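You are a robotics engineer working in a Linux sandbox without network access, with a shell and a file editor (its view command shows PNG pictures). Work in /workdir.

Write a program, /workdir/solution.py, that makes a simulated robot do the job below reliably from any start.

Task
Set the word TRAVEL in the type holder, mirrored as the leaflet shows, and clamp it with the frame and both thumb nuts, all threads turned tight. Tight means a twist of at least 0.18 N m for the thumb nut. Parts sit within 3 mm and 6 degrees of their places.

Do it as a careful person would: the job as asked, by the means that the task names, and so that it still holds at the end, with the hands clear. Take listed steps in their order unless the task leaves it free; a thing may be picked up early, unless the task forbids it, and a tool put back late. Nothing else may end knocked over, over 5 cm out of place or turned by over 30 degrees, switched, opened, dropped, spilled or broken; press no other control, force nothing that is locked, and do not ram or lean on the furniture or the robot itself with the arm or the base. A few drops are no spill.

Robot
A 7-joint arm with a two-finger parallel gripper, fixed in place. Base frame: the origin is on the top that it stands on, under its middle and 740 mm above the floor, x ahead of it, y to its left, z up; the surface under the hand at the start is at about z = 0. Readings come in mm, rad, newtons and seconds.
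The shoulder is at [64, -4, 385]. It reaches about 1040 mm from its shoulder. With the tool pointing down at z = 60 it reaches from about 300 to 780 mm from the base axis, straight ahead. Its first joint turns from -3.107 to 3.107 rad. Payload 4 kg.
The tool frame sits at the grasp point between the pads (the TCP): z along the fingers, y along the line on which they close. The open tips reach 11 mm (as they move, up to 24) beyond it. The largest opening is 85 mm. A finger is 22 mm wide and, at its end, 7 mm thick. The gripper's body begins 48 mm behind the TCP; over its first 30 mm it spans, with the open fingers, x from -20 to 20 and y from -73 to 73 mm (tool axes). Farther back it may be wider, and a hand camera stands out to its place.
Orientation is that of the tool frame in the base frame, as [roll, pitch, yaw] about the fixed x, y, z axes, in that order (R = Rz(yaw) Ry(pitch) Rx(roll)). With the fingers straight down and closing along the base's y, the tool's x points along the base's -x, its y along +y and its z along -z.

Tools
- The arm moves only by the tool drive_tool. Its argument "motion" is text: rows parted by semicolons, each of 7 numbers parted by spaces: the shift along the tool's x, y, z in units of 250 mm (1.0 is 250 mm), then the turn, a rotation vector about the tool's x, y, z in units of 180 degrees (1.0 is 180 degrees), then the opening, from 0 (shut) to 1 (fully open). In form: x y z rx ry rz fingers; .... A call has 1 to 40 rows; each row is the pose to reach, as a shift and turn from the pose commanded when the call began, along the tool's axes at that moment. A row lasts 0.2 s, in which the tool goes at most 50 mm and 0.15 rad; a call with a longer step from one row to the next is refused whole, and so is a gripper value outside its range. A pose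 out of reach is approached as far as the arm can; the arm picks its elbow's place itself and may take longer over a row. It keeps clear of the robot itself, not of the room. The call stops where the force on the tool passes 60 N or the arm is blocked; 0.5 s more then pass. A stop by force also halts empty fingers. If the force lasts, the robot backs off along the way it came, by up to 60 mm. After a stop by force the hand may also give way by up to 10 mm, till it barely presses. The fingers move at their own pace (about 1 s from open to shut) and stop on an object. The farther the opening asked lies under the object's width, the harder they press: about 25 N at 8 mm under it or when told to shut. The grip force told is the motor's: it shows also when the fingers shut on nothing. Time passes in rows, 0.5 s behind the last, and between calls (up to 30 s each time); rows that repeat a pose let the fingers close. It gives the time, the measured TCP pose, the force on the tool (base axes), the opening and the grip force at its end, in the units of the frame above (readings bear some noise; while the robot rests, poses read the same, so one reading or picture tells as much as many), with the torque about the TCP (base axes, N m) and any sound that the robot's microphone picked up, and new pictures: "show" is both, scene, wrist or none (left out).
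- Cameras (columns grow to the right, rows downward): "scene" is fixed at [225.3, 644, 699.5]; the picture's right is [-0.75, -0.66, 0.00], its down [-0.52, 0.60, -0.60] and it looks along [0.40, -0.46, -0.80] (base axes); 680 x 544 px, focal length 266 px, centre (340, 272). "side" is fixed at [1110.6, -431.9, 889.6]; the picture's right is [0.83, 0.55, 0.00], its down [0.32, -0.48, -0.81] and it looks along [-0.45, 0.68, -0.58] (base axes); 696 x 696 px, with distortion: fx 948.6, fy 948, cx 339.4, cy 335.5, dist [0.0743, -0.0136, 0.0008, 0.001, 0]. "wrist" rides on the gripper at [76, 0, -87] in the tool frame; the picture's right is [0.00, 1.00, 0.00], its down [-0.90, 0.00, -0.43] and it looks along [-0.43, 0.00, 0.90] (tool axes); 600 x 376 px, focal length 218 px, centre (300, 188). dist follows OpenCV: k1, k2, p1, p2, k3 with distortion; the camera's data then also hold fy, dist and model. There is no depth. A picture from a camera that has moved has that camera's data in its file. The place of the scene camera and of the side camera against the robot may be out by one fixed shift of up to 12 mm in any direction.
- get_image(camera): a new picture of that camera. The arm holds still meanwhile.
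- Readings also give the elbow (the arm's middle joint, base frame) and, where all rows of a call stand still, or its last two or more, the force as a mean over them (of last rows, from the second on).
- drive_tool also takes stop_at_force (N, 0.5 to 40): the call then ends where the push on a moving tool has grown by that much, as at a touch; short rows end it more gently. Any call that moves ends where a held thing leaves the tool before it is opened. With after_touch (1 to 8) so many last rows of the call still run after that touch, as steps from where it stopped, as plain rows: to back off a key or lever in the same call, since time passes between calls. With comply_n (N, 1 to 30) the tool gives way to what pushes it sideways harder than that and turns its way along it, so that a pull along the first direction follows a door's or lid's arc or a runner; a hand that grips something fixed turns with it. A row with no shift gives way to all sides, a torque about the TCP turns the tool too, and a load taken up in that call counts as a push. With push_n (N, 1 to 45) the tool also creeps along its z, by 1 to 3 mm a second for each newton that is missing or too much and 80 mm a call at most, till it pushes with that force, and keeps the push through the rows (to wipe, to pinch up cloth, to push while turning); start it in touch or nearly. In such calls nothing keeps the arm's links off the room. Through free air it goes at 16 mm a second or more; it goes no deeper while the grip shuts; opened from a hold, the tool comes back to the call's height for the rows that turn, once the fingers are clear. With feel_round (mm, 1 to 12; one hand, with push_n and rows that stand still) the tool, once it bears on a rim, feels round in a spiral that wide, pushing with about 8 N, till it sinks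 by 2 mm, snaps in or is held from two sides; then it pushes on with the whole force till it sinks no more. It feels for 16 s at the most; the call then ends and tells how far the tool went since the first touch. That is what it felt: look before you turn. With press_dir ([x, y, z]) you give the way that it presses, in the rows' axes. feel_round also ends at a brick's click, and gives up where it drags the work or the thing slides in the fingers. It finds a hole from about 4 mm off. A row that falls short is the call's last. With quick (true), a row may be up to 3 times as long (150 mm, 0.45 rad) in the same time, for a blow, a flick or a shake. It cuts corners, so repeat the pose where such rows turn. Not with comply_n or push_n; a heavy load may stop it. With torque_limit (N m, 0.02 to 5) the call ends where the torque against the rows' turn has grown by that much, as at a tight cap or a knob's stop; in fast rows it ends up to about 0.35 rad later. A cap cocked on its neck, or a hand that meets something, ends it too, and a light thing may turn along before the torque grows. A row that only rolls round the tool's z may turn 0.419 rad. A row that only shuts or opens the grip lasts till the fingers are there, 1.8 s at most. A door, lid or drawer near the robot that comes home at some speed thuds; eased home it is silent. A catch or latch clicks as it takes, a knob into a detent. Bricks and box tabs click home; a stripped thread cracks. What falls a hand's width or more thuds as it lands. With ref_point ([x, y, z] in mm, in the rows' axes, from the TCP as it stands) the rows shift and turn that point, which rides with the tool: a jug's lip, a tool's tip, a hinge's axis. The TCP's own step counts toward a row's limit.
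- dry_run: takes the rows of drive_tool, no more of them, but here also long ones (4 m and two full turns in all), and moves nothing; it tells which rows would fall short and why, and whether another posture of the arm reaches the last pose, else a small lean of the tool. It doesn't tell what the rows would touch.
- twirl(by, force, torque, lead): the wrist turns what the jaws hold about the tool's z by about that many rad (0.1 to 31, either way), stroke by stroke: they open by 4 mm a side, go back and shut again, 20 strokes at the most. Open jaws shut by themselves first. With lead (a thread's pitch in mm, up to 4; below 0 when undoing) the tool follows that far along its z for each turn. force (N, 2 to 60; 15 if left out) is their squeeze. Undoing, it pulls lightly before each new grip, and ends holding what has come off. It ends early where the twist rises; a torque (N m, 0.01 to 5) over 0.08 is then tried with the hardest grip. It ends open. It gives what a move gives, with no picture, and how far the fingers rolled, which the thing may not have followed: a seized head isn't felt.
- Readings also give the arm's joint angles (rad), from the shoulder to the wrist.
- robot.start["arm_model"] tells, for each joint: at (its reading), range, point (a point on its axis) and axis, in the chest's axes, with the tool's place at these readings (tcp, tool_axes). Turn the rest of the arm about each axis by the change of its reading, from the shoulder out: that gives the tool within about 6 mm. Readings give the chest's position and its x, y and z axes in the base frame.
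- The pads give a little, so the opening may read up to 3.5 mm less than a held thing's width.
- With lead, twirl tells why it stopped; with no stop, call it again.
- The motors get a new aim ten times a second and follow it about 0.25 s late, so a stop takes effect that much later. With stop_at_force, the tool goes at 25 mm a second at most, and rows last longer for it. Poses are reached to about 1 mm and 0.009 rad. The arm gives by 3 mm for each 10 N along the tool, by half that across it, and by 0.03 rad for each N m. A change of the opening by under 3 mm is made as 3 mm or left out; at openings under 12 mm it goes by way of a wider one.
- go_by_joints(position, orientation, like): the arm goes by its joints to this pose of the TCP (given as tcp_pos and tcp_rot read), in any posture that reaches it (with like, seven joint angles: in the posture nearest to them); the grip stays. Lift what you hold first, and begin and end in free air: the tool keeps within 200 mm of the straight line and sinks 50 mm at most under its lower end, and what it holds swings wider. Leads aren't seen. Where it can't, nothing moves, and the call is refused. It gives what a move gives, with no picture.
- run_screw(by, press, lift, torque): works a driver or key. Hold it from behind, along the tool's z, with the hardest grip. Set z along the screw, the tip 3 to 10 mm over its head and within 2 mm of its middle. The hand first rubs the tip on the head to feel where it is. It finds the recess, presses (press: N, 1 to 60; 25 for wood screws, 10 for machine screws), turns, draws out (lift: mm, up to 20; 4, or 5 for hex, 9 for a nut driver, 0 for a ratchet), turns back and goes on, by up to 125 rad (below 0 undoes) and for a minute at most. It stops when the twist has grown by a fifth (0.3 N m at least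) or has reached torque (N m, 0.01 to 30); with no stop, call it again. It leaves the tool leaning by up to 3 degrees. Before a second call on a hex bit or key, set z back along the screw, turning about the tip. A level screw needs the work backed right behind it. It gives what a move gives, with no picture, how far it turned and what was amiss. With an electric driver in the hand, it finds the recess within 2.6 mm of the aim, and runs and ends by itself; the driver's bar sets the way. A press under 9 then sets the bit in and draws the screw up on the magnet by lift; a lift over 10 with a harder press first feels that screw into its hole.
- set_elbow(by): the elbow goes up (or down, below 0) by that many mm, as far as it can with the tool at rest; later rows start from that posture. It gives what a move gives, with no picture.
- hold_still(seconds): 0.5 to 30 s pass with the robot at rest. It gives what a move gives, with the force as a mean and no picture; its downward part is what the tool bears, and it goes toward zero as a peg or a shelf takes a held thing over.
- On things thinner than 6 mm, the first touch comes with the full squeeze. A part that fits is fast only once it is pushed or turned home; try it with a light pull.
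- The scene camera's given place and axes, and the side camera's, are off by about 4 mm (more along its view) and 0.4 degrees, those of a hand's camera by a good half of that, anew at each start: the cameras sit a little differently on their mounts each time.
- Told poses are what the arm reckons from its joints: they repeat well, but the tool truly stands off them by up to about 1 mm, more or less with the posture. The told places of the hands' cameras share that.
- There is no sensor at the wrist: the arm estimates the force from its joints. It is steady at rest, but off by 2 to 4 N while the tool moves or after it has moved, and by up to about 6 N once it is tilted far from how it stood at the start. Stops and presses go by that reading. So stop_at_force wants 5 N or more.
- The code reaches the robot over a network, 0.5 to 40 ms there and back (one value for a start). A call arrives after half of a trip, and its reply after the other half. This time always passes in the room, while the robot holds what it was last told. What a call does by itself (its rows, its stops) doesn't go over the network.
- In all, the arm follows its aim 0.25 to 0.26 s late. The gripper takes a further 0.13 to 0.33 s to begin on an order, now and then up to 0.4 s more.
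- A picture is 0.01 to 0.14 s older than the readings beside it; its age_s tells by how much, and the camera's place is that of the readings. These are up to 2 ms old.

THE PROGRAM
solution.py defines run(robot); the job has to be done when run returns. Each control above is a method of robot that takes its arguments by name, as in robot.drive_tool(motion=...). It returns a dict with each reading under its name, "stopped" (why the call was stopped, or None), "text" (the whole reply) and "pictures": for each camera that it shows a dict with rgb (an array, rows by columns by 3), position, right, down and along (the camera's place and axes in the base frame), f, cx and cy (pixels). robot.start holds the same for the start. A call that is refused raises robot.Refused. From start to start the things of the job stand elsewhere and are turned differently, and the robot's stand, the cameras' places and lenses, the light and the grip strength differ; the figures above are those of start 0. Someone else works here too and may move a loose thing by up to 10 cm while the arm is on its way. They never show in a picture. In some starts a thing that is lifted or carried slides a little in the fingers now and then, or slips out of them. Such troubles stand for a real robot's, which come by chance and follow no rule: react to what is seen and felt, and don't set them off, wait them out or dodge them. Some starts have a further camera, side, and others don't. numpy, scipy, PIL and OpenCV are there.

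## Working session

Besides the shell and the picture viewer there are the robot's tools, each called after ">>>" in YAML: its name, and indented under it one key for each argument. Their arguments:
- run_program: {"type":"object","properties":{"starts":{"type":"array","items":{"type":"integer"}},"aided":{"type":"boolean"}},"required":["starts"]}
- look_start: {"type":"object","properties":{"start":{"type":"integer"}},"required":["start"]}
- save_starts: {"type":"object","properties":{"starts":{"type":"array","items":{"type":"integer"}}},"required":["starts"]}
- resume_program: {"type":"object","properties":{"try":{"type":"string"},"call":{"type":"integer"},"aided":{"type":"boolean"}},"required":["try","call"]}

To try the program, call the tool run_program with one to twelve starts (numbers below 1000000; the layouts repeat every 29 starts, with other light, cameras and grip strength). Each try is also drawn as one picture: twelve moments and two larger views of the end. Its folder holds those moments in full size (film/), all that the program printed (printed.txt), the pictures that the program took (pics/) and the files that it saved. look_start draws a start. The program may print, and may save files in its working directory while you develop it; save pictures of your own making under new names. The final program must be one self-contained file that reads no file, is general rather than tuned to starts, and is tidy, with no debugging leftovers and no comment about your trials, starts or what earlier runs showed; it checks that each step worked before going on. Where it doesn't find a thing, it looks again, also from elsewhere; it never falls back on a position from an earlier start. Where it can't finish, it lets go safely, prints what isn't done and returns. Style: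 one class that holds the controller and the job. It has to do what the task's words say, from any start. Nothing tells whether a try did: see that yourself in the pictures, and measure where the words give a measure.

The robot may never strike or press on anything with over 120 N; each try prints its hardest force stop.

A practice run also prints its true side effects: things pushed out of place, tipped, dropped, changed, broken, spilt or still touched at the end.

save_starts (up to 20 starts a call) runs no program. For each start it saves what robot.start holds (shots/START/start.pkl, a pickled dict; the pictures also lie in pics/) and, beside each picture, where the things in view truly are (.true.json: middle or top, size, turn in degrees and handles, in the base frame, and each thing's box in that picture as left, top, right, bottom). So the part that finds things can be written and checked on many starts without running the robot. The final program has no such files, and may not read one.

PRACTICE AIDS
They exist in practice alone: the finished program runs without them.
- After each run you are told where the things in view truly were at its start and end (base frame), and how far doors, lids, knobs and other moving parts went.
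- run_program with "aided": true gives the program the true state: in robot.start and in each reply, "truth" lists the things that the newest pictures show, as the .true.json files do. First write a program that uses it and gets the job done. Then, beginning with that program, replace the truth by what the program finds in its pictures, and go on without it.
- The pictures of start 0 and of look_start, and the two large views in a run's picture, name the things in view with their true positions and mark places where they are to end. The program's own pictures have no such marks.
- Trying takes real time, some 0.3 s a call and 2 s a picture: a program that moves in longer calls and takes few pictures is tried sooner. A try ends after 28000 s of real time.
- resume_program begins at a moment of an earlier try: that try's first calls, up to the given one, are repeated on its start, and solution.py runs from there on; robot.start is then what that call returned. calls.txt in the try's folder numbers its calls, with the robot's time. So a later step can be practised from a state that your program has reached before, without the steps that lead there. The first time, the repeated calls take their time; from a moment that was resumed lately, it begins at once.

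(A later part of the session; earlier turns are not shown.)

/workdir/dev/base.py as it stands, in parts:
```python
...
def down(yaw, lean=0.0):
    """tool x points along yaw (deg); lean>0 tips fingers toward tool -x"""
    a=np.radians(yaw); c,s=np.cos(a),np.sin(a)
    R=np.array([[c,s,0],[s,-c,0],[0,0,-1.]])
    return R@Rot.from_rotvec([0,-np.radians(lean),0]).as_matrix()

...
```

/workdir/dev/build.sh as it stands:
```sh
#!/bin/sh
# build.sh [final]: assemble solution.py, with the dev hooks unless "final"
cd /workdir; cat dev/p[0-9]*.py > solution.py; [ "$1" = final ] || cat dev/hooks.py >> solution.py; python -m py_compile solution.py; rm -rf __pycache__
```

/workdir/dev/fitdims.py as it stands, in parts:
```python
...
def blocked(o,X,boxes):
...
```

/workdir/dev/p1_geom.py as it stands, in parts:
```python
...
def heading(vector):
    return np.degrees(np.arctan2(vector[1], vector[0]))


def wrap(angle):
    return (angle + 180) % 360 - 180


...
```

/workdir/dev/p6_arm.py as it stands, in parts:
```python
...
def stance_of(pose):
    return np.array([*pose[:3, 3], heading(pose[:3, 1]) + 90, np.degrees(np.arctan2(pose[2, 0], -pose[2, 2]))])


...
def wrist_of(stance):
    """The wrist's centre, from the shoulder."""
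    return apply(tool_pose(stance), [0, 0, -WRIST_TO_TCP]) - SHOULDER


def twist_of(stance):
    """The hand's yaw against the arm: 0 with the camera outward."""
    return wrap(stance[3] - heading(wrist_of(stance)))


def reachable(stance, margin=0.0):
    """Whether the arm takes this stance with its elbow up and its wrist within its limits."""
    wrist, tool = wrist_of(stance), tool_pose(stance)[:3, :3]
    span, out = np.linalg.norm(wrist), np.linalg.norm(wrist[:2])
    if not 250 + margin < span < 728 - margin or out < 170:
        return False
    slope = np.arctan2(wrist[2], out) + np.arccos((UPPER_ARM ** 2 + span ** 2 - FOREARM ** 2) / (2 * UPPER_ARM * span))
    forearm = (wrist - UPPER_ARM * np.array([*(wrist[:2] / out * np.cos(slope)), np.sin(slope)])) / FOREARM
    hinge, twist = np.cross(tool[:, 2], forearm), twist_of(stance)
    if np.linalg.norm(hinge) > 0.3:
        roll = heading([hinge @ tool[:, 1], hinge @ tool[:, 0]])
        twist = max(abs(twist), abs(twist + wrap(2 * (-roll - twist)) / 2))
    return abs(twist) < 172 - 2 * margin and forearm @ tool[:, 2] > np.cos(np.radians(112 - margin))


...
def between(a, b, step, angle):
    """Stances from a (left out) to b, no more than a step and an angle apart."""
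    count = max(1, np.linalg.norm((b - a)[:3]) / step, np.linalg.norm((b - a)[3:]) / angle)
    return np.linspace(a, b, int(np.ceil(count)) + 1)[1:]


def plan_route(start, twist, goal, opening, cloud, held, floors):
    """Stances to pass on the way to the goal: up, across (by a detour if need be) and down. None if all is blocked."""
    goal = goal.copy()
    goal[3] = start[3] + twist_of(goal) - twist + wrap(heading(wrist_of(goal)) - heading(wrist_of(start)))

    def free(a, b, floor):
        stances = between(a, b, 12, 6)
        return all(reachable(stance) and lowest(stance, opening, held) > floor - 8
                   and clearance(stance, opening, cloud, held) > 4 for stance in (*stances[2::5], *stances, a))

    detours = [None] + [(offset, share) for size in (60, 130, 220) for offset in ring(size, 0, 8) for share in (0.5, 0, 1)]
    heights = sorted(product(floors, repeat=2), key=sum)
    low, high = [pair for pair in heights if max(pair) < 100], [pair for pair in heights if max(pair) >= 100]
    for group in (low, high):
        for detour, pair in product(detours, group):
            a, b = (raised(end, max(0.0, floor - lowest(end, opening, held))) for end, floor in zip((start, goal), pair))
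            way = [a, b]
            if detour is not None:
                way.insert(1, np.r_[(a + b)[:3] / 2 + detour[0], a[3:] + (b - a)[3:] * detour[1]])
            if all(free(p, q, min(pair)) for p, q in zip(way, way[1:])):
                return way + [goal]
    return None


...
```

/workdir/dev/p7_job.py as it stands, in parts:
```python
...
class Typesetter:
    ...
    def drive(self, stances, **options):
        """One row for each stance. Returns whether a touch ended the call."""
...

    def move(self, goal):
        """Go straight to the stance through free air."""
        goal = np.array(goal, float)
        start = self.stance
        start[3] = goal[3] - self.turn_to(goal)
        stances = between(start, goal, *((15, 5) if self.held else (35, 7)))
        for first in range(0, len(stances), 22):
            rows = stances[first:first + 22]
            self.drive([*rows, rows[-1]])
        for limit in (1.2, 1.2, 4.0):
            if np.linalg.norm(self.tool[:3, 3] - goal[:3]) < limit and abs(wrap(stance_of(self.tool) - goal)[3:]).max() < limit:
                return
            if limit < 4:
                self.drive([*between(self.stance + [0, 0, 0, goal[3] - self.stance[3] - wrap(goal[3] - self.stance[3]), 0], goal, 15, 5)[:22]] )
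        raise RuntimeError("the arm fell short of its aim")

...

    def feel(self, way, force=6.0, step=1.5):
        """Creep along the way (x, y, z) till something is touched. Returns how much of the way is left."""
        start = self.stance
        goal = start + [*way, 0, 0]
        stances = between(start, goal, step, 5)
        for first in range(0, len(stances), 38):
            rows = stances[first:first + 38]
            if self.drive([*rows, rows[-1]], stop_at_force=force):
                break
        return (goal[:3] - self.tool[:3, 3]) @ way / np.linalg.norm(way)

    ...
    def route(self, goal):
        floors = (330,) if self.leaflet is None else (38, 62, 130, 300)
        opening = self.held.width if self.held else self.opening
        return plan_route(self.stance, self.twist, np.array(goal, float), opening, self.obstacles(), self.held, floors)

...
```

```bash
cd /workdir && tail -c +28300 dev/p7_job.py; cat dev/lib.py
```

```text
      pose = view.tool @ part.grip
        self.held_views = getattr(self, "held_views", []) + [view]
        if part.kind in WORD:
            fits = [fit_glyph([view], pose @ shift(z=-z), part.kind, (0, 1)) for z in (0, 2, 4)]
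            flat, score = max(fits, key=lambda fit: fit[1])
            top = SORT_HEIGHT
        else:
            flat, _, score = fit_edges([view], pose, shape_of(part.kind), (8, 4, 3, 2, 2), (0, 1))
            top = NUT_HEIGHT if part.kind == "nut" else FRAME_HEIGHT
        if part.kind == "frame":
            flat, _, score = fit_edges([view], flat, FRAME, (6, 4, 3, 2, 2), (0, 1, 2, 4))
            seen = inverse(view.tool) @ flat
            if not first:
                part.grip = seen @ inverse(part.seen) @ part.grip
        else:
            pixel = project(view, apply(flat, [0, 0, top]))
            face = apply(inverse(view.tool), apply(pose, [0, 0, top]))
            eye, seen = apply(inverse(view.tool), [view.camera[:3, 3], apply(flat, [0, 0, top])])
            ray = seen - eye
            if first:
                x = eye[0] + ray[0] * (face[2] - eye[2]) / ray[2]
                part.line = x
                part.grip = shift((x - face[0]) / 2) @ part.grip
            else:
                z = eye[2] + ray[2] * (part.line - eye[0]) / ray[0]
                part.grip = shift(z=z - face[2]) @ part.grip
        part.seen = seen
        return score

    # ------------------------------------------------------------ the steps

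    def stance_for(self, seat):
        """The stance that brings the held part to this pose."""
        return stance_of(seat @ inverse(self.held.grip))

    def along(self, x=0.0, y=0.0, z=0.0):
        return self.holder[:3, :3] @ [x, y, z]

    def set_sort(self):
        index = len(self.row)
        letter, last = WORD[index], index == len(WORD) - 1
        x = apply(inverse(self.holder), self.row[-1].pose[:3, 3])[0] - 16 if self.row else SLOT_END - 8
        seat = self.holder @ shift(x, 0, SLOT_FLOOR)
        self.fetch(letter, seat)
        self.measure_held(first=True)
        self.travel(self.stance_for(seat @ shift(-3, 0, 28)))
        for aside in (0, 1.2, -1.2, 2.2, -2.2):
            self.measure_held()
            home = self.stance_for(seat @ shift(0, aside, 0))
            pads = apply(inverse(self.held.grip), [[-11, 0, 0], [11, 0, 0]])[:, 0].max()
            depth = max(home[2] - 1, finger_tip(20) + (SLOT_TOP + 1.5 if pads < 7.5 or not self.row else SLOT_FLOOR + 17.5))
            entry = home[2] + 15 if last else depth
            self.move(np.r_[home[:2] + self.along(-3)[:2], home[2] + 26, home[3:]])
            left = self.feel([0, 0, entry - self.stance[2]])
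            if left < 2:
                self.feel(self.along(6 + (0 if last else seat_x(index) - x)), force=5, step=0.5)
                self.drive([self.stance + [*self.along(-0.4), 0, 0]] * 2)
                if not last or self.feel([0, 0, depth - self.stance[2]], force=8) < 2:
                    self.row.append(self.release())
                    return
            self.move(raised(self.stance, home[2] + 26 - self.stance[2]))
        raise RuntimeError(f"the {letter} doesn't go into the slot")

    def lay_frame(self):
        seat = self.holder @ shift(z=BAR_TOP)
        self.fetch("frame", seat)
        seat = min((seat, seat @ turn(z=180)), key=lambda pose: abs(twist_of(self.stance_for(pose))))
        self.measure_held(first=True)
        self.travel(self.stance_for(seat @ shift(z=36)))
        for offset in [(0, 0, 0), *ring(1.2, 0, 4), *ring(2.4, 0, 6)]:
            self.measure_held()
            home = self.stance_for(seat @ shift(*offset))
            self.move(raised(home, 16))
            if self.feel([0, 0, -18], force=8) < 4:
                self.frame = self.release()
                return
            self.move(raised(self.stance, home[2] + 16 - self.stance[2]))
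        raise RuntimeError("the frame doesn't go down over the studs")

    def start_nut(self, side):
        """Set a nut on the stud and turn it on by hand till it holds against a light pull."""
        stud = self.holder @ shift(side * STUD_X, 0, STUD_TOP)
        self.fetch("nut", stud)
        self.measure_held(first=True)
        outward = heading(stud[:3, 3] - SHOULDER)

        def stance_at(twist, height):
            stance = np.array([0, 0, 0, outward + twist, 0.0])
            stance[:3] = stud[:3, 3] + [0, 0, height] - apply(tool_pose(stance), self.held.grip[:3, 3])
            return stance

        self.travel(stance_at(140, 24))
        for _ in range(3):
            self.measure_held()
            self.move(stance_at(140, 8))
            self.feel([0, 0, -12], force=5, step=1)
            rest = self.tool[2, 3] - stance_at(140, 0)[2] - 1
            for twists in (range(130, -1, -10), range(-10, -141, -10)):
                self.drive([stance_at(twist, rest - NUT_PITCH * (140 - twist) / 360) for twist in twists], torque_limit=0.2)
            if self.feel([0, 0, 8], force=9, step=0.7) > 2:
                self.drive([stance_at(-140, rest)] * 2)
                self.nuts[side] = self.release()
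                return
            self.move(raised(self.stance, 8))
        raise RuntimeError("the nut's thread doesn't catch")

    def tighten_nut(self, side):
        """Run the nut down and twist it tight, twice over."""
        nut = self.nuts[side]
        place = apply(self.holder, [side * STUD_X, 0, nut.pose[2, 3] + 4.5 + finger_tip(26)])
        stance = np.r_[place, heading(place - SHOULDER), 0]
        self.fingers(38)
        self.travel(raised(stance, 25))
        if self.feel([0, 0, -25], force=8, step=3) > 2.5:
            raise RuntimeError("the fingers can't get down around the nut")
        stops = 0
        for _ in range(10):
            self.reply = self.robot.twirl(by=25, force=15, torque=NUT_TORQUE, lead=NUT_PITCH)
            self.aim, self.opening = self.tool, self.reply["gripper_width"]
            told = self.reply["text"]
            if "hold nothing" in told:
                break
            stops = stops + 1 if "rose to the torque" in told or "turns too hard" in told else 0
            if stops == 2:
                self.tight.add(side)
                break
        self.move(raised(self.stance, 30))

    def recover(self):
        """After a mishap: get the hand free, and note where a lost part may lie."""
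        part = self.held
        if part and self.reply["gripper_width"] < part.width - 5:
            self.held = None
            place = (self.tool @ part.grip)[:3, 3]
            self.loose.append(SimpleNamespace(kind="frame", pose=level(*place[:2], 0, heading((self.tool @ part.grip)[:3, 0])))
                              if part.kind == "frame" else SimpleNamespace(kind="spot", pose=shift(*place[:2], 0), sure=1.0))
        elif part:
            self.travel(raised(part.taken, 34))
            self.feel([0, 0, -40])
            self.loose.append(self.release())
        self.move(raised(self.stance, max(0.0, 62 - lowest(self.stance, self.opening))))

    def undone(self):
        """What is still to do, in order: each as its name and its step."""
        steps = [(f"set the {letter}", self.set_sort) for letter in WORD[len(self.row):]]
        if not self.frame:
            steps.append(("lay the frame on", self.lay_frame))
        sides = ((1, "first"), (-1, "second"))
        for side, name in sides:
            if side not in self.nuts:
                steps.append((f"start the {name} nut", lambda side=side: self.start_nut(side)))
            if side not in self.tight:
                steps.append((f"tighten the {name} nut", lambda side=side: self.tighten_nut(side)))
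        return steps

    def work(self):
        self.locate_holder()
        self.calibrate(self.locate_leaflet())
        self.survey()
        tries = Counter()
        while self.undone():
            name, step = self.undone()[0]
            tries[name] += 1
            if tries[name] > 8:
                break
            try:
                step()
            except RuntimeError as trouble:
                print(f"Trouble with the step '{name}': {trouble}.")
                self.recover()
            self.check_holder()
        self.move(raised(self.stance, 80))
        print("Not done: " + ", ".join(name for name, _ in self.undone()) if self.undone() else "Done.")


def run(robot):
    Typesetter(robot).work()
import sys,glob,os,pickle,time,json; sys.path.insert(0,'/workdir/dev')
from util import sheet,load,loadpic,dataset,DATA
for _f in sorted(glob.glob('/workdir/dev/p[0-9]*.py')): exec(compile(open(_f).read(),_f,'exec'))
def toolpose(tcp,rot):
    T=shift(*tcp); T[:3,:3]=Rotation.from_euler('xyz',rot).as_matrix(); return T
def views_of(run):
    m=dataset(run); V=[]
    for t in m['tags']:
        v=make_view(t['pic'],toolpose(t['tcp'],t['rot']),85); v.tag=t['tag']; v.info=t['info']; V.append(v)
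    c=run+'/calib.pkl'
    if os.path.exists(c):
        m['holder'],m['mount']=load(c)
        for v in V: v.camera=v.told@m['mount']
    return m,V
def logview(r):
    v=make_view(r['pictures']['wrist'],toolpose(r['tcp_pos'],r['tcp_rot']),r['gripper_width']); v.tag=r['tag']; return v
def img(v): return np.ascontiguousarray(v.rgb[:,:,::-1]).astype(np.uint8)
def draw(v,pts,k=2,col=(0,255,0),im=None):
    if im is None: im=cv2.resize(img(v),None,fx=k,fy=k,interpolation=cv2.INTER_CUBIC)
    for q in project(v,pts).reshape(-1,2):
        if abs(q).max()<1e4: im[max(0,int(q[1]*k)):int(q[1]*k)+1,max(0,int(q[0]*k)):int(q[0]*k)+1]=col
    return im
def xyy(T): return np.round([*T[:3,3],heading(T[:3,0])],1)
np.set_printoptions(suppress=True,linewidth=200,precision=2)
def wood_of(V,H):
    pts=apply(H,grid(spread(-400,200,10),spread(-150,100,10),[0]))
    return np.median(np.vstack([sample(v.colour,project(v,pts[in_sight(v,pts)])) for v in V if v.tag=='survey']),0)
```

```bash
cd /workdir && sh dev/build.sh
```

```text
(no output)
```

>>> run_program:
  starts: [0]
  aided: true

```text
start 0: the program ran to its end; ended at 13 s after 3 calls; force stops 0; side effects: none; picture: runs/012_start0/film.png
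truly, at the start (base frame, mm): letter t sort middle [399.0, 274.0, 18.0], turned 42.0 degrees; letter r sort middle [326.0, 181.0, 12.0], turned -38.0 degrees; letter a sort middle [417.0, 318.0, 18.0], turned 148.0 degrees; letter v sort middle [620.0, 317.0, 12.0], turned 46.0 degrees; letter e sort middle [494.0, 155.0, 12.0], turned -124.0 degrees; letter l sort middle [609.0, 396.0, 12.0], turned -117.0 degrees; clamp frame middle [570.0, 569.0, 13.0], turned -89.0 degrees; thumb nut middle [581.0, 745.0, 7.0], turned 125.0 degrees; thumb nut middle [537.0, 384.0, 7.0], turned -149.0 degrees; knobbed cover middle [335.0, 85.0, 9.0], turned -90.0 degrees; long divider middle [275.0, -5.0, 19.0], turned 0.0 degrees; cross divider middle [275.0, -45.0, 19.0], turned 0.0 degrees; cross divider middle [275.0, -85.0, 19.0], turned 0.0 degrees; divider rest middle [275.0, -65.0, 7.0], turned -90.0 degrees; cross divider middle [275.0, -125.0, 19.0], turned 0.0 degrees; type board middle [480.0, 285.0, 5.0], turned 90.0 degrees
truly, at the end (base frame, mm): letter t sort middle [399.0, 274.0, 18.0], turned 42.0 degrees; letter r sort middle [326.0, 181.0, 12.0], turned -38.0 degrees; letter a sort middle [417.0, 318.0, 18.0], turned 148.0 degrees; letter v sort middle [620.0, 317.0, 12.0], turned 46.0 degrees; letter e sort middle [494.0, 155.0, 12.0], turned -124.0 degrees; letter l sort middle [609.0, 396.0, 12.0], turned -117.0 degrees; clamp frame middle [570.0, 569.0, 13.0], turned -89.0 degrees; thumb nut middle [581.0, 745.0, 7.0], turned 125.0 degrees; thumb nut middle [537.0, 384.0, 7.0], turned -149.0 degrees; knobbed cover middle [335.0, 85.0, 9.0], turned -90.0 degrees; long divider middle [275.0, -5.0, 19.0], turned 0.0 degrees; cross divider middle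 [275.0, -45.0, 19.0], turned 0.0 degrees; cross divider middle [275.0, -85.0, 19.0], turned 0.0 degrees; divider rest middle [275.0, -65.0, 7.0], turned -90.0 degrees
e "solution.py", line 1474, in run
    job.work()
    ~~~~~~~~^^
  File "solution.py", line 1386, in work
    self.locate_holder()
    ~~~~~~~~~~~~~~~~~~^^
  File "solution.py", line 1431, in g
    r = f(self, *a, **k)
  File "solution.py", line 908, in locate_holder
    self.travel([*(SHOULDER + apply(turn(z=bearing), [out, 0, 0]))[:2], 360, bearing, 12])
    ~~~~~~~~~~~^^^^^^^^^^^^^^^^^^^^^^^^^^^^^^^^^^^^^^^^^^^^^^^^^^^^^^^^^^^^^^^^^^^^^^^^^^^
  File "solution.py", line 844, in travel
    raise RuntimeError("there is no free way for the hand")
RuntimeError: there is no free way for the hand

cpu 0 t 13 calls 3 pics 0
```

```bash
cd /workdir && python - <<'E'
import re
p='dev/p6_arm.py'; s=open(p).read()
s=s.replace('''def reachable(stance, margin=0.0):''','''def reachable(stance, margin=0.0, most_twist=172.0):''')
s=s.replace('''return abs(twist) < 172 - 2 * margin and''','''return abs(twist) < most_twist - 2 * margin and''')
s=s.replace('''def plan_route(start, twist, goal, opening, cloud, held, floors):
    """Stances to pass on the way to the goal: up, across (by a detour if need be) and down. None if all is blocked."""
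    goal = goal.copy()
    goal[3] = start[3] + twist_of(goal) - twist + wrap(heading(wrist_of(goal)) - heading(wrist_of(start)))

''','''def plan_route(start, goal, opening, cloud, held, floors):
    """Stances to pass on the way to the goal: up, across (by a detour if need be) and down. None if all is blocked."""
''')
s=s.replace("return all(reachable(stance) and lowest","return all(reachable(stance, 0, np.inf) and lowest")
open(p,'w').write(s)
p='dev/p7_job.py'; s=open(p).read()
a=s.index('    def move(self, goal):'); b=s.index('    def feel(self')
s=s[:a]+'''    def unwound(self, goal):
        """The stance with its yaw counted from the present one, the way round that doesn't wind the wrist up."""
        goal, here = np.array(goal, float), self.stance
        goal[3] = here[3] + twist_of(goal) - self.twist + wrap(heading(wrist_of(goal)) - heading(wrist_of(here)))
        return goal

    def move(self, goal):
        """Go straight to the stance through free air."""
        for limit in (1.2, 1.2, 4.0):
            stances = between(self.stance, self.unwound(goal), *((15, 5) if self.held else (35, 7)))
            for first in range(0, len(stances), 22):
                rows = stances[first:first + 22]
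                self.drive([*rows, rows[-1]])
            error = stance_of(self.tool) - goal
            if max(np.linalg.norm(error[:3]), *abs(wrap(error[3:]))) < limit:
                return
        raise RuntimeError("the arm fell short of its aim")

'''+s[b:]
s=s.replace("return plan_route(self.stance, self.twist, np.array(goal, float), opening,","return plan_route(self.stance, self.unwound(goal), opening,")
open(p,'w').write(s)
E
sh dev/build.sh
```

```text
(no output)
```

>>> run_program:
  starts: [0]
  aided: true

```text
start 0: the program ran to its end; ended at 532 s after 343 calls; force stops 0; side effects: type nut1 is still touched; picture: runs/013_start0/film.png
truly, at the start (base frame, mm): letter t sort middle [399.0, 274.0, 18.0], turned 42.0 degrees; letter r sort middle [326.0, 181.0, 12.0], turned -38.0 degrees; letter a sort middle [417.0, 318.0, 18.0], turned 148.0 degrees; letter v sort middle [620.0, 317.0, 12.0], turned 46.0 degrees; letter e sort middle [494.0, 155.0, 12.0], turned -124.0 degrees; letter l sort middle [609.0, 396.0, 12.0], turned -117.0 degrees; clamp frame middle [570.0, 569.0, 13.0], turned -89.0 degrees; thumb nut middle [581.0, 745.0, 7.0], turned 125.0 degrees; thumb nut middle [537.0, 384.0, 7.0], turned -149.0 degrees; knobbed cover middle [335.0, 85.0, 9.0], turned -90.0 degrees; long divider middle [275.0, -5.0, 19.0], turned 0.0 degrees; cross divider middle [275.0, -45.0, 19.0], turned 0.0 degrees; cross divider middle [275.0, -85.0, 19.0], turned 0.0 degrees; divider rest middle [275.0, -65.0, 7.0], turned -90.0 degrees; cross divider middle [275.0, -125.0, 19.0], turned 0.0 degrees; type board middle [480.0, 285.0, 5.0], turned 90.0 degrees
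truly, at the end (base frame, mm): letter t sort middle [455.0, 541.0, 42.0], turned 90.0 degrees; letter r sort middle [455.0, 525.0, 42.0], turned 90.0 degrees; letter a sort middle [455.0, 509.0, 42.0], turned 90.0 degrees; letter v sort middle [455.0, 493.0, 42.0], turned 90.0 degrees; letter e sort middle [455.0, 477.0, 42.0], turned 90.0 degrees; letter l sort middle [455.0, 460.0, 42.0], turned 90.0 degrees; clamp frame middle [454.0, 501.0, 37.0], turned -90.0 degrees; thumb nut middle [581.0, 745.0, 7.0], turned 125.0 degrees; thumb nut middle [455.0, 595.0, 42.0], turned 2.0 degrees; leaflet middle [201.0, 493.0, 133.0], turned 93.0 degrees; letter f sort middle [452.0, 309.0, 18.0], turned 90.0 degrees; letter k sort middle [564.0, 309.0, 18.0], turned 90.0 degrees; type board middle [480.0, 285.0, 5.0], turned 90.0 degrees
Trouble with the step 'set the R': the fingers didn't get hold of the R.
^^^^^^^^^^^^^^^^^^^^^^^^^^^^^^^^^^^^^^^^^^^^^^
  File "solution.py", line 778, in drive
    self.reply = self.robot.drive_tool(motion=motion, **options)
                 ~~~~~~~~~~~~~~~~~~~~~^^^^^^^^^^^^^^^^^^^^^^^^^^
  File "solution.py", line 1458, in f
    STATE['n'] += 1; r = getattr(s.r, n)(**k)
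                         ~~~~~~~~~~~~~~~^^^^^
           ~~~~~~~~~~~~^^
Refused: row 1 steps farther than a row can; nothing moved

cpu 21 t 532 calls 343 pics 96
```

```bash
cd /workdir && cut -c1-230 runs/013_start0/log.txt | head -150
```

```text
locate_holder [] t=0 call=0 pic=0
locate_leaflet [] t=19 call=6 pic=1
-> [<view>, <view>] 
calibrate [[<view>, <view>]] t=27 call=11 pic=3
-> None [454.4 500.2   0. ] 89.98 mount [-0.49  2.22 -1.84  0.09  0.18  0.2 ] wood [0.19 0.27 4.78]
survey [] t=42 call=22 pic=8
-> None <spot [-317.3, 126.3, 0.0] -90.0>0.43 <spot [-416.2, 120.2, 0.0] -90.0>0.22 <spot [-224.3, 54.4, 0.0] -90.0>0.33 <spot [-182.4, 39.4, 0.0] -90.0>0.24 <spot [-191.3, 0.5, 0.0] -90.0>0.33 <spot [-344.2, -38.6, 0.0] -90.0>0.4
set_sort [] t=63 call=38 pic=15
  fetch [T, <(4, 4)>] t=63 call=38 pic=15
    find [T] t=63 call=38 pic=15
      examine [[579.8, 743.5, 14.5]] t=63 call=38 pic=15
      -> [<nut [245.5, -125.7, 0.0] -90.0>] 
      examine [[603.8, 395.8, 14.5]] t=72 call=44 pic=17
      -> [<L [-103.8, -153.9, 0.0] 153.2>] 
      examine [[615.7, 317.9, 14.5]] t=79 call=51 pic=19
      -> [<V [-183.6, -165.4, 0.0] -43.7>] 
      examine [[561.8, 308.9, 14.5]] t=82 call=55 pic=21
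      -> [<K [-191.4, -109.2, 6.0] -0.7>] 
      examine [[537.8, 383.8, 14.5]] t=85 call=59 pic=23
      -> [<nut [-116.0, -82.4, 0.0] -90.0>] 
      examine [[453.9, 308.9, 14.5]] t=87 call=63 pic=25
      -> [<F [-191.3, 2.8, 6.0] -0.1>, <A [-182.3, 37.7, 6.0] 58.9>] 
      examine [[399.9, 275.9, 14.5]] t=91 call=68 pic=27
      -> [<T [-226.3, 55.8, 6.0] -48.2>, <spot [-182.3, 39.4, 0.0] -90.0>] 
    -> <T [-226.3, 55.8, 6.0] -48.2> 
    pick [<T [-226.3, 55.8, 6.0] -48.2>, [395.2, 271.0, 38.3, 41.8, 0.0], 20, 32] t=94 call=72 pic=29
      feel [[0, 0, -32.06]] t=98 call=74 pic=29
      -> -0.40 tcp(H) [-229.4, 59.7, 37.9] F(H) [-0.9, 1.2, -0.8] w 31.8 
  measure_held [] t=102 call=76 pic=29
  -> 0.81 grip [4.86, 0.0, 32.01] pitch 0.0 truth-est(tool) [0.2, -0.8, -0.5] tilt 0
  measure_held [] t=108 call=80 pic=30
  -> 0.84 grip [4.86, 0.0, 33.32] pitch 0.0 truth-est(tool) [1.5, -0.4, -0.8] tilt 0
  feel [[0, 0, -21.57]] t=109 call=82 pic=31
  -> -0.20 tcp(H) [32.0, -0.7, 67.6] F(H) [-0.6, -4.0, -1.3] w 19.9 
  feel [[0.0, 5.6, 0.0]] t=113 call=83 pic=31
  -> 3.36 tcp(H) [34.8, -0.9, 67.0] F(H) [-1.2, -2.1, -1.2] w 19.9 stopped in row 13: the force on the tool
  release [] t=117 call=85 pic=31
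  -> <T [39.3, -0.7, 33.6] -0.1> tcp(H) [34.4, -1.4, 97.9] F(H) [-0.3, -0.4, 0.3] w 28.0 
check_holder [] t=119 call=87 pic=31
-> None row [<T [40.0, -1.2, 30.0] 0.3>] frame None nuts [] tight set()
set_sort [] t=128 call=93 pic=33
  fetch [R, <(4, 4)>] t=128 call=93 pic=33
    find [R] t=128 call=93 pic=33
      examine [[414.9, 317.9, 14.5]] t=128 call=93 pic=33
      -> [<A [-182.4, 37.0, 6.0] 58.2>, <F [-191.3, 2.1, 6.0] -0.7>] 
      examine [[492.9, 156.0, 14.5]] t=132 call=97 pic=35
      -> [<E [-345.8, -40.3, 0.0] 145.8>] 
      examine [[328.0, 183.0, 14.5]] t=136 call=102 pic=37
      -> [<R [-319.2, 127.7, 0.0] -127.8>] 
    -> <R [-319.2, 127.7, 0.0] -127.8> 
    pick [<R [-319.2, 127.7, 0.0] -127.8>, [323.0, 183.9, 32.3, -37.8, 0.0], 20, 32] t=139 call=106 pic=39
      feel [[0, 0, -32.03]] t=150 call=110 pic=39
      -> 0.10 tcp(H) [-316.8, 131.1, 32.4] F(H) [-1.7, -0.4, 0.6] w 31.5 
    !! pick: the fingers didn't get hold of the R
  !! fetch: the fingers didn't get hold of the R
!! set_sort: the fingers didn't get hold of the R
recover [] t=156 call=113 pic=39
check_holder [] t=157 call=114 pic=39
-> None row [<T [41.1, 0.1, 30.0] 0.5>] frame None nuts [] tight set()
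set_sort [] t=164 call=120 pic=41
  fetch [R, <(4, 4)>] t=164 call=120 pic=41
    find [R] t=164 call=120 pic=41
      examine [[326.6, 181.1, 13.6]] t=164 call=120 pic=41
      -> [] 
      examine [[334.0, 84.1, 14.5]] t=171 call=126 pic=43
        recognise_fallen [[<view>, <view>], [337.0, 90.1, 0.0]] t=176 call=131 pic=45
        -> <other [-410.2, 117.2, 0.0] -90.0> 
      -> [<other [-410.2, 117.2, 0.0] -90.0>] 
      survey [] t=176 call=131 pic=45
      -> None <spot [384.0, 201.5, 0.0] -90.0>0.02 <spot [-386.2, 189.2, 0.0] -90.0>0.14 <spot [345.1, 162.5, 0.0] -90.0>0.04 <spot [396.0, 153.6, 0.0] -90.0>0.02 <spot [-416.2, 120.2, 0.0] -90.0>0.27 <spot [-317.3, 60.3, 0.0] -90
      examine [[394.0, 183.0, 14.5]] t=200 call=148 pic=52
      -> [<R [-319.3, 63.4, 0.0] -137.4>] 
    -> <R [-319.3, 63.4, 0.0] -137.4> 
    pick [<R [-319.3, 63.4, 0.0] -137.4>, [387.9, 184.2, 32.3, -47.4, 0.0], 20, 32] t=208 call=154 pic=54
      feel [[0, 0, -31.88]] t=215 call=156 pic=54
      -> 0.20 tcp(H) [-316.3, 66.2, 32.5] F(H) [-1.3, -0.7, -0.2] w 32.5 
  measure_held [] t=219 call=158 pic=54
  -> 0.90 grip [3.69, 0.0, 32.6] pitch 0.0 truth-est(tool) [1.1, 0.7, -0.5] tilt 0
  measure_held [] t=228 call=162 pic=55
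  -> 0.85 grip [3.69, 0.0, 34.04] pitch 0.0 truth-est(tool) [0.8, -0.7, -1.2] tilt 0
  feel [[0, 0, -22.35]] t=229 call=164 pic=56
  -> -0.20 tcp(H) [17.6, -0.8, 67.6] F(H) [-2.2, -2.3, 0.4] w 19.9 
  feel [[0.0, 5.1, 0.0]] t=232 call=165 pic=56
  -> 2.76 tcp(H) [20.4, -0.8, 67.1] F(H) [-3.3, -2.4, -0.4] w 19.9 stopped in row 12: the force on the tool
  release [] t=236 call=167 pic=56
  -> <R [23.8, -0.8, 33.0] -0.1> tcp(H) [20.0, -1.0, 97.4] F(H) [-1.9, -1.5, -0.7] w 28.0 
check_holder [] t=239 call=169 pic=56
-> None row [<T [40.5, -1.4, 30.0] -0.1>, <R [24.0, -1.3, 30.0] 0.1>] frame None nuts [] tight set()
set_sort [] t=245 call=174 pic=58
  fetch [A, <(4, 4)>] t=245 call=174 pic=58
    find [A] t=245 call=174 pic=58
      examine [[417.4, 317.9, 19.6]] t=245 call=174 pic=58
      -> [<A [-182.3, 36.9, 6.0] 58.3>, <F [-191.3, 2.1, 6.0] -0.4>] 
    -> <A [-182.3, 36.9, 6.0] 58.3> 
    pick [<A [-182.3, 36.9, 6.0] 58.3>, [421.2, 315.6, 38.3, 148.3, 0.0], 20, 32] t=248 call=178 pic=60
      feel [[0, 0, -32.12]] t=253 call=180 pic=60
      -> 0.30 tcp(H) [-184.5, 33.2, 38.6] F(H) [-0.1, 0.6, -1.0] w 31.5 
  measure_held [] t=257 call=182 pic=60
  -> 0.93 grip [4.33, 0.0, 32.71] pitch 0.0 truth-est(tool) [0.4, -0.3, -0.5] tilt 0
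  measure_held [] t=262 call=185 pic=61
  -> 0.96 grip [4.33, 0.0, 32.24] pitch 0.0 truth-est(tool) [-0.2, -0.2, 0.9] tilt 0
  feel [[0, 0, -20.55]] t=263 call=187 pic=62
  -> 0.40 tcp(H) [0.3, -0.9, 68.2] F(H) [-1.0, -3.3, 0.4] w 19.9 
  feel [[0.0, 6.0, 0.0]] t=266 call=188 pic=62
  -> 1.84 tcp(H) [4.8, -0.7, 67.3] F(H) [-2.2, -3.3, -1.5] w 19.9 
  release [] t=271 call=190 pic=62
  -> <A [8.9, -0.6, 35.0] 0.2> tcp(H) [6.1, 0.7, 98.3] F(H) [-1.5, -0.7, -0.4] w 28.0 
check_holder [] t=273 call=192 pic=62
-> None row [<T [40.6, -1.2, 30.0] 0.0>, <R [24.5, -1.2, 30.0] 0.4>, <A [8.2, -0.6, 30.0] -0.2>] frame None nuts [] tight set()
set_sort [] t=279 call=197 pic=64
  fetch [V, <(4, 4)>] t=279 call=197 pic=64
    find [V] t=279 call=197 pic=64
      examine [[619.8, 316.6, 13.6]] t=279 call=197 pic=64
      -> [<V [-183.6, -166.1, 0.0] -43.9>] 
    -> <V [-183.6, -166.1, 0.0] -43.9> 
    pick [<V [-183.6, -166.1, 0.0] -43.9>, [617.4, 313.4, 32.3, 46.1, 0.0], 20, 32] t=286 call=204 pic=66
      feel [[0, 0, -31.88]] t=293 call=207 pic=66
      -> 0.60 tcp(H) [-186.6, -163.0, 32.9] F(H) [-1.3, -1.7, 0.2] w 31.8 
  measure_held [] t=297 call=209 pic=66
  -> 0.94 grip [3.82, 0.0, 33.81] pitch 0.0 truth-est(tool) [0.2, -0.5, -0.5] tilt 0
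  measure_held [] t=303 call=212 pic=67
  -> 0.97 grip [3.82, 0.0, 34.44] pitch 0.0 truth-est(tool) [0.7, 0.0, -0.3] tilt 1
  feel [[0, 0, -22.48]] t=304 call=214 pic=68
  -> 0.20 tcp(H) [-15.3, -0.9, 68.0] F(H) [-1.2, -4.0, 1.3] w 19.9 
  feel [[0.0, 5.7, 0.0]] t=307 call=215 pic=68
  -> 2.59 tcp(H) [-11.8, -0.9, 67.7] F(H) [-4.1, -4.0, 0.6] w 19.9 
  release [] t=311 call=217 pic=68
  -> <V [-8.0, -0.9, 33.3] 0.0> tcp(H) [-9.8, 0.0, 98.1] F(H) [-1.4, -1.4, -0.6] w 28.0 
check_holder [] t=314 call=219 pic=68
-> None row [<T [40.5, -1.2, 30.0] -0.1>, <R [24.5, -1.2, 30.0] 0.0>, <A [8.5, -0.6, 30.0] -0.1>, <V [-7.5, -0.8, 30.0] -0.0>] frame None nuts [] tight set()
set_sort [] t=322 call=225 pic=70
  fetch [E, <(4, 4)>] t=322 call=225 pic=70
    find [E] t=322 call=225 pic=70
      examine [[494.6, 154.5, 13.6]] t=322 call=225 pic=70
      -> [<E [-345.9, -40.0, 0.0] 145.7>] 
    -> <E [-345.9, -40.0, 0.0] 145.7> 
    pick [<E [-345.9, -40.0, 0.0] 145.7>, [496.9, 158.1, 32.3, 235.7, 0.0], 20, 32] t=328 call=231 pic=72
      feel [[0, 0, -31.97]] t=340 call=234 pic=72
      -> -0.20 tcp(H) [-342.4, -42.4, 32.1] F(H) [-1.4, -0.9, -1.2] w 31.8 
  measure_held [] t=344 call=236 pic=72
  -> 0.87 grip [3.98, 0.0, 32.2] pitch 0.0 truth-est(tool) [0.2, -0.7, -0.5] tilt 0
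  measure_held [] t=355 call=240 pic=73
  -> 0.82 grip [3.98, 0.0, 31.98] pitch 0.0 truth-est(tool) [-1.5, -0.7, 0.2] tilt 0
  feel [[0, 0, -20.18]] t=356 call=242 pic=74
  -> -0.30 tcp(H) [-30.7, -0.8, 67.5] F(H) [-2.3, -2.8, 0.4] w 19.9 
  feel [[0.0, 5.4, 0.0]] t=360 call=243 pic=74
  -> 1.44 tcp(H) [-26.5, -0.6, 67.6] F(H) [-4.1, -2.6, 0.4] w 19.9 
  release [] t=364 call=245 pic=74
  -> <E [-22.7, -0.7, 35.6] 0.0> tcp(H) [-25.0, 0.5, 98.3] F(H) [-0.7, -1.4, -1.6] w 28.0 
check_holder [] t=366 call=247 pic=74
```

View /workdir/runs/013_start0/film.png

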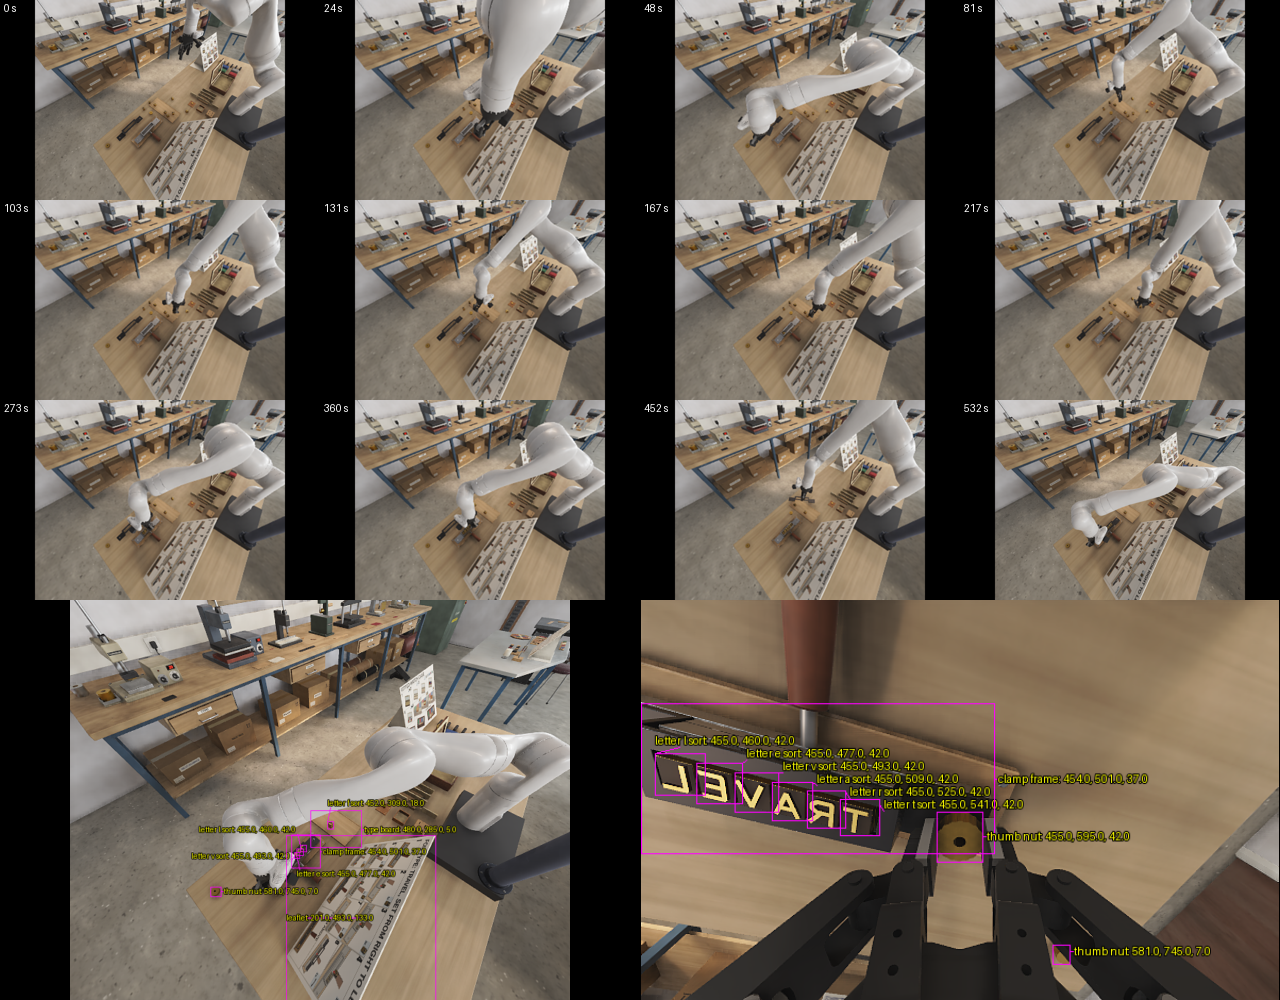

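```bash
cd /workdir && cut -c1-230 runs/013_start0/log.txt | sed -n '151,215p'; grep -n "" runs/013_start0/calls.txt | tail -3 | cut -c1-200
```

```text
-> None row [<T [40.7, -1.2, 30.0] 0.1>, <R [24.6, -1.3, 30.0] 0.2>, <A [8.6, -0.7, 30.0] 0.2>, <V [-7.6, -1.1, 30.0] 0.9>, <E [-23.7, -0.7, 30.0] 0.1>] frame None nuts [] tight set()
set_sort [] t=374 call=254 pic=76
  fetch [L, <(4, 4)>] t=374 call=254 pic=76
    find [L] t=374 call=254 pic=76
      examine [[608.2, 396.3, 13.6]] t=374 call=254 pic=76
      -> [<L [-104.0, -154.3, 0.0] 153.3>] 
    -> <L [-104.0, -154.3, 0.0] 153.3> 
    pick [<L [-104.0, -154.3, 0.0] 153.3>, [610.7, 400.2, 32.3, 63.3, 0.0], 20, 32] t=378 call=259 pic=78
      feel [[0, 0, -31.79]] t=384 call=261 pic=78
      -> -0.30 tcp(H) [-100.3, -156.6, 32.0] F(H) [-1.2, 0.4, 0.4] w 32.5 
  measure_held [] t=388 call=263 pic=78
  -> 0.90 grip [-4.56, 0.0, 32.21] pitch -0.0 truth-est(tool) [0.1, -0.1, -0.5] tilt 0
  measure_held [] t=398 call=268 pic=79
  -> 0.94 grip [-4.56, 0.0, 32.12] pitch -0.0 truth-est(tool) [1.2, 0.4, -0.5] tilt 0
  feel [[0, 0, -10.82]] t=399 call=270 pic=80
  -> -0.12 tcp(H) [-47.0, -0.1, 77.0] F(H) [-1.1, -0.5, -2.1] w 19.9 
  feel [[0.0, 6.0, 0.0]] t=401 call=271 pic=80
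  -> 1.59 tcp(H) [-42.8, -0.3, 76.8] F(H) [-5.0, -1.2, -1.3] w 19.9 
  feel [[0, 0, -9.00]] t=406 call=273 pic=80
  -> 0.40 tcp(H) [-42.6, -0.4, 68.2] F(H) [-6.0, -1.4, 1.2] w 19.9 
  release [] t=408 call=274 pic=80
  -> <L [-38.1, -0.5, 36.1] -0.2> tcp(H) [-41.1, 0.0, 98.4] F(H) [-0.3, -1.8, 0.0] w 28.0 
check_holder [] t=410 call=276 pic=80
-> None row [<T [40.6, -1.1, 30.0] -0.1>, <R [24.6, -1.1, 30.0] 0.0>, <A [8.5, -0.6, 30.0] -0.0>, <V [-7.5, -1.0, 30.0] -0.0>, <E [-23.4, -0.6, 30.0] 0.1>, <L [-39.7, -0.7, 30.0] 0.1>] frame None nuts [] tight set()
lay_frame [] t=422 call=282 pic=82
  fetch [frame, <(4, 4)>] t=422 call=282 pic=82
    find [frame] t=422 call=282 pic=82
      examine_frame [<frame [67.3, -114.9, 0.0] 1.6>] t=422 call=282 pic=82
      -> True 
    -> <frame [68.7, -114.6, 0.0] 1.5> 
    shift_part [<frame [68.7, -114.6, 0.0] 1.5>] t=430 call=287 pic=84
      carry [<frame [68.7, -114.6, 0.0] 1.5>, [569.1, 565.4, 43.8, -268.5, 10.0], 36, 48, [527.9, 142.2, 43.8, -343.5, 10.0]] t=435 call=291 pic=86
        pick [<frame [68.7, -114.6, 0.0] 1.5>, [569.1, 565.4, 43.8, -268.5, 10.0], 36, 48] t=435 call=291 pic=86
          feel [[0, 0, -31.94]] t=441 call=293 pic=86
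          -> 0.21 tcp(H) [64.8, -115.2, 44.0] F(H) [-2.5, -2.2, 0.3] w 48.3 
        feel [[0, 0, -35]] t=455 call=299 pic=86
        -> 1.06 tcp(H) [-357.9, -74.3, 43.8] F(H) [-1.4, -1.4, 0.0] w 36.0 
        release [] t=461 call=300 pic=86
        -> <frame [-356.7, -78.2, -0.3] -73.7> tcp(H) [-357.7, -73.7, 72.7] F(H) [-1.0, -1.3, -0.8] w 44.4 
    find [frame] t=463 call=302 pic=86
      examine_frame [<frame [-356.7, -78.2, -0.3] -73.7>] t=463 call=302 pic=86
      -> True 
    -> <frame [-356.6, -77.0, 0.0] -73.6> 
    pick [<frame [-356.6, -77.0, 0.0] -73.6>, [531.2, 143.6, 42.1, 16.4, 0.0], 36, 48] t=469 call=307 pic=88
      feel [[0, 0, -31.91]] t=475 call=309 pic=88
      -> -0.40 tcp(H) [-357.1, -76.8, 41.7] F(H) [-0.3, -1.1, 0.4] w 48.3 
  measure_held [] t=479 call=311 pic=88
  -> 0.83 grip [0.03, 0.0, 41.6] pitch 0.0 truth-est(tool) [-0.1, -0.2, -0.0] tilt 0
  measure_held [] t=487 call=315 pic=89
  -> 0.77 grip [0.03, -0.03, 42.59] pitch -0.0 truth-est(tool) [0.7, -0.5, -1.0] tilt 0
  feel [[0, 0, -18]] t=488 call=317 pic=90
  -> 1.25 tcp(H) [0.3, -0.3, 65.9] F(H) [-0.8, -0.4, -0.4] w 36.0 
  release [] t=491 call=318 pic=90
  -> <frame [0.2, -0.2, 23.3] 0.0> tcp(H) [0.1, -0.1, 95.4] F(H) [-0.5, -2.0, -0.7] w 44.4 
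check_holder [] t=494 call=320 pic=90
-> None row [<T [40.5, -0.9, 30.0] -0.0>, <R [24.5, -0.9, 30.0] 0.2>, <A [8.5, -0.7, 30.0] -0.1>, <V [-7.5, -0.9, 30.0] -0.0>, <E [-23.5, -0.7, 30.0] 0.1>, <L [-39.9, -0.8, 30.0] -0.3>] frame <frame [0.9, 0.1, 23.5] 0.0> nuts [] t
start_nut [1] t=500 call=325 pic=92
  fetch [nut, <(4, 4)>] t=500 call=325 pic=92
    find [nut] t=500 call=325 pic=92
      examine [[536.8, 384.2, 7.0]] t=500 call=325 pic=92
      -> [<nut [-115.8, -83.0, 0.0] -90.0>] 
    -> <nut [-115.8, -83.0, 0.0] -90.0> 
    pick [<nut [-115.8, -83.0, 0.0] -90.0>, [537.4, 384.4, 27.4, 45.0, 0.0], 26, 38] t=504 call=329 pic=94
      feel [[0, 0, -32.08]] t=513 call=332 pic=94
      -> -0.45 tcp(H) [-116.4, -83.3, 26.9] F(H) [-1.0, -0.7, 0.6] w 38.1 
340:340 528.3 s get_image
341:341 529.2 s drive_tool
342:342 532.4 s drive_tool
```

```bash
cd /workdir && python - <<'E'
p='dev/p7_job.py'; s=open(p).read()
s=s.replace("for twists in (range(130, -1, -10), range(-10, -141, -10)):","for twists in (range(133, -1, -7), range(-7, -141, -7)):")
open(p,'w').write(s)
E
sh dev/build.sh
```

```text
(no output)
```

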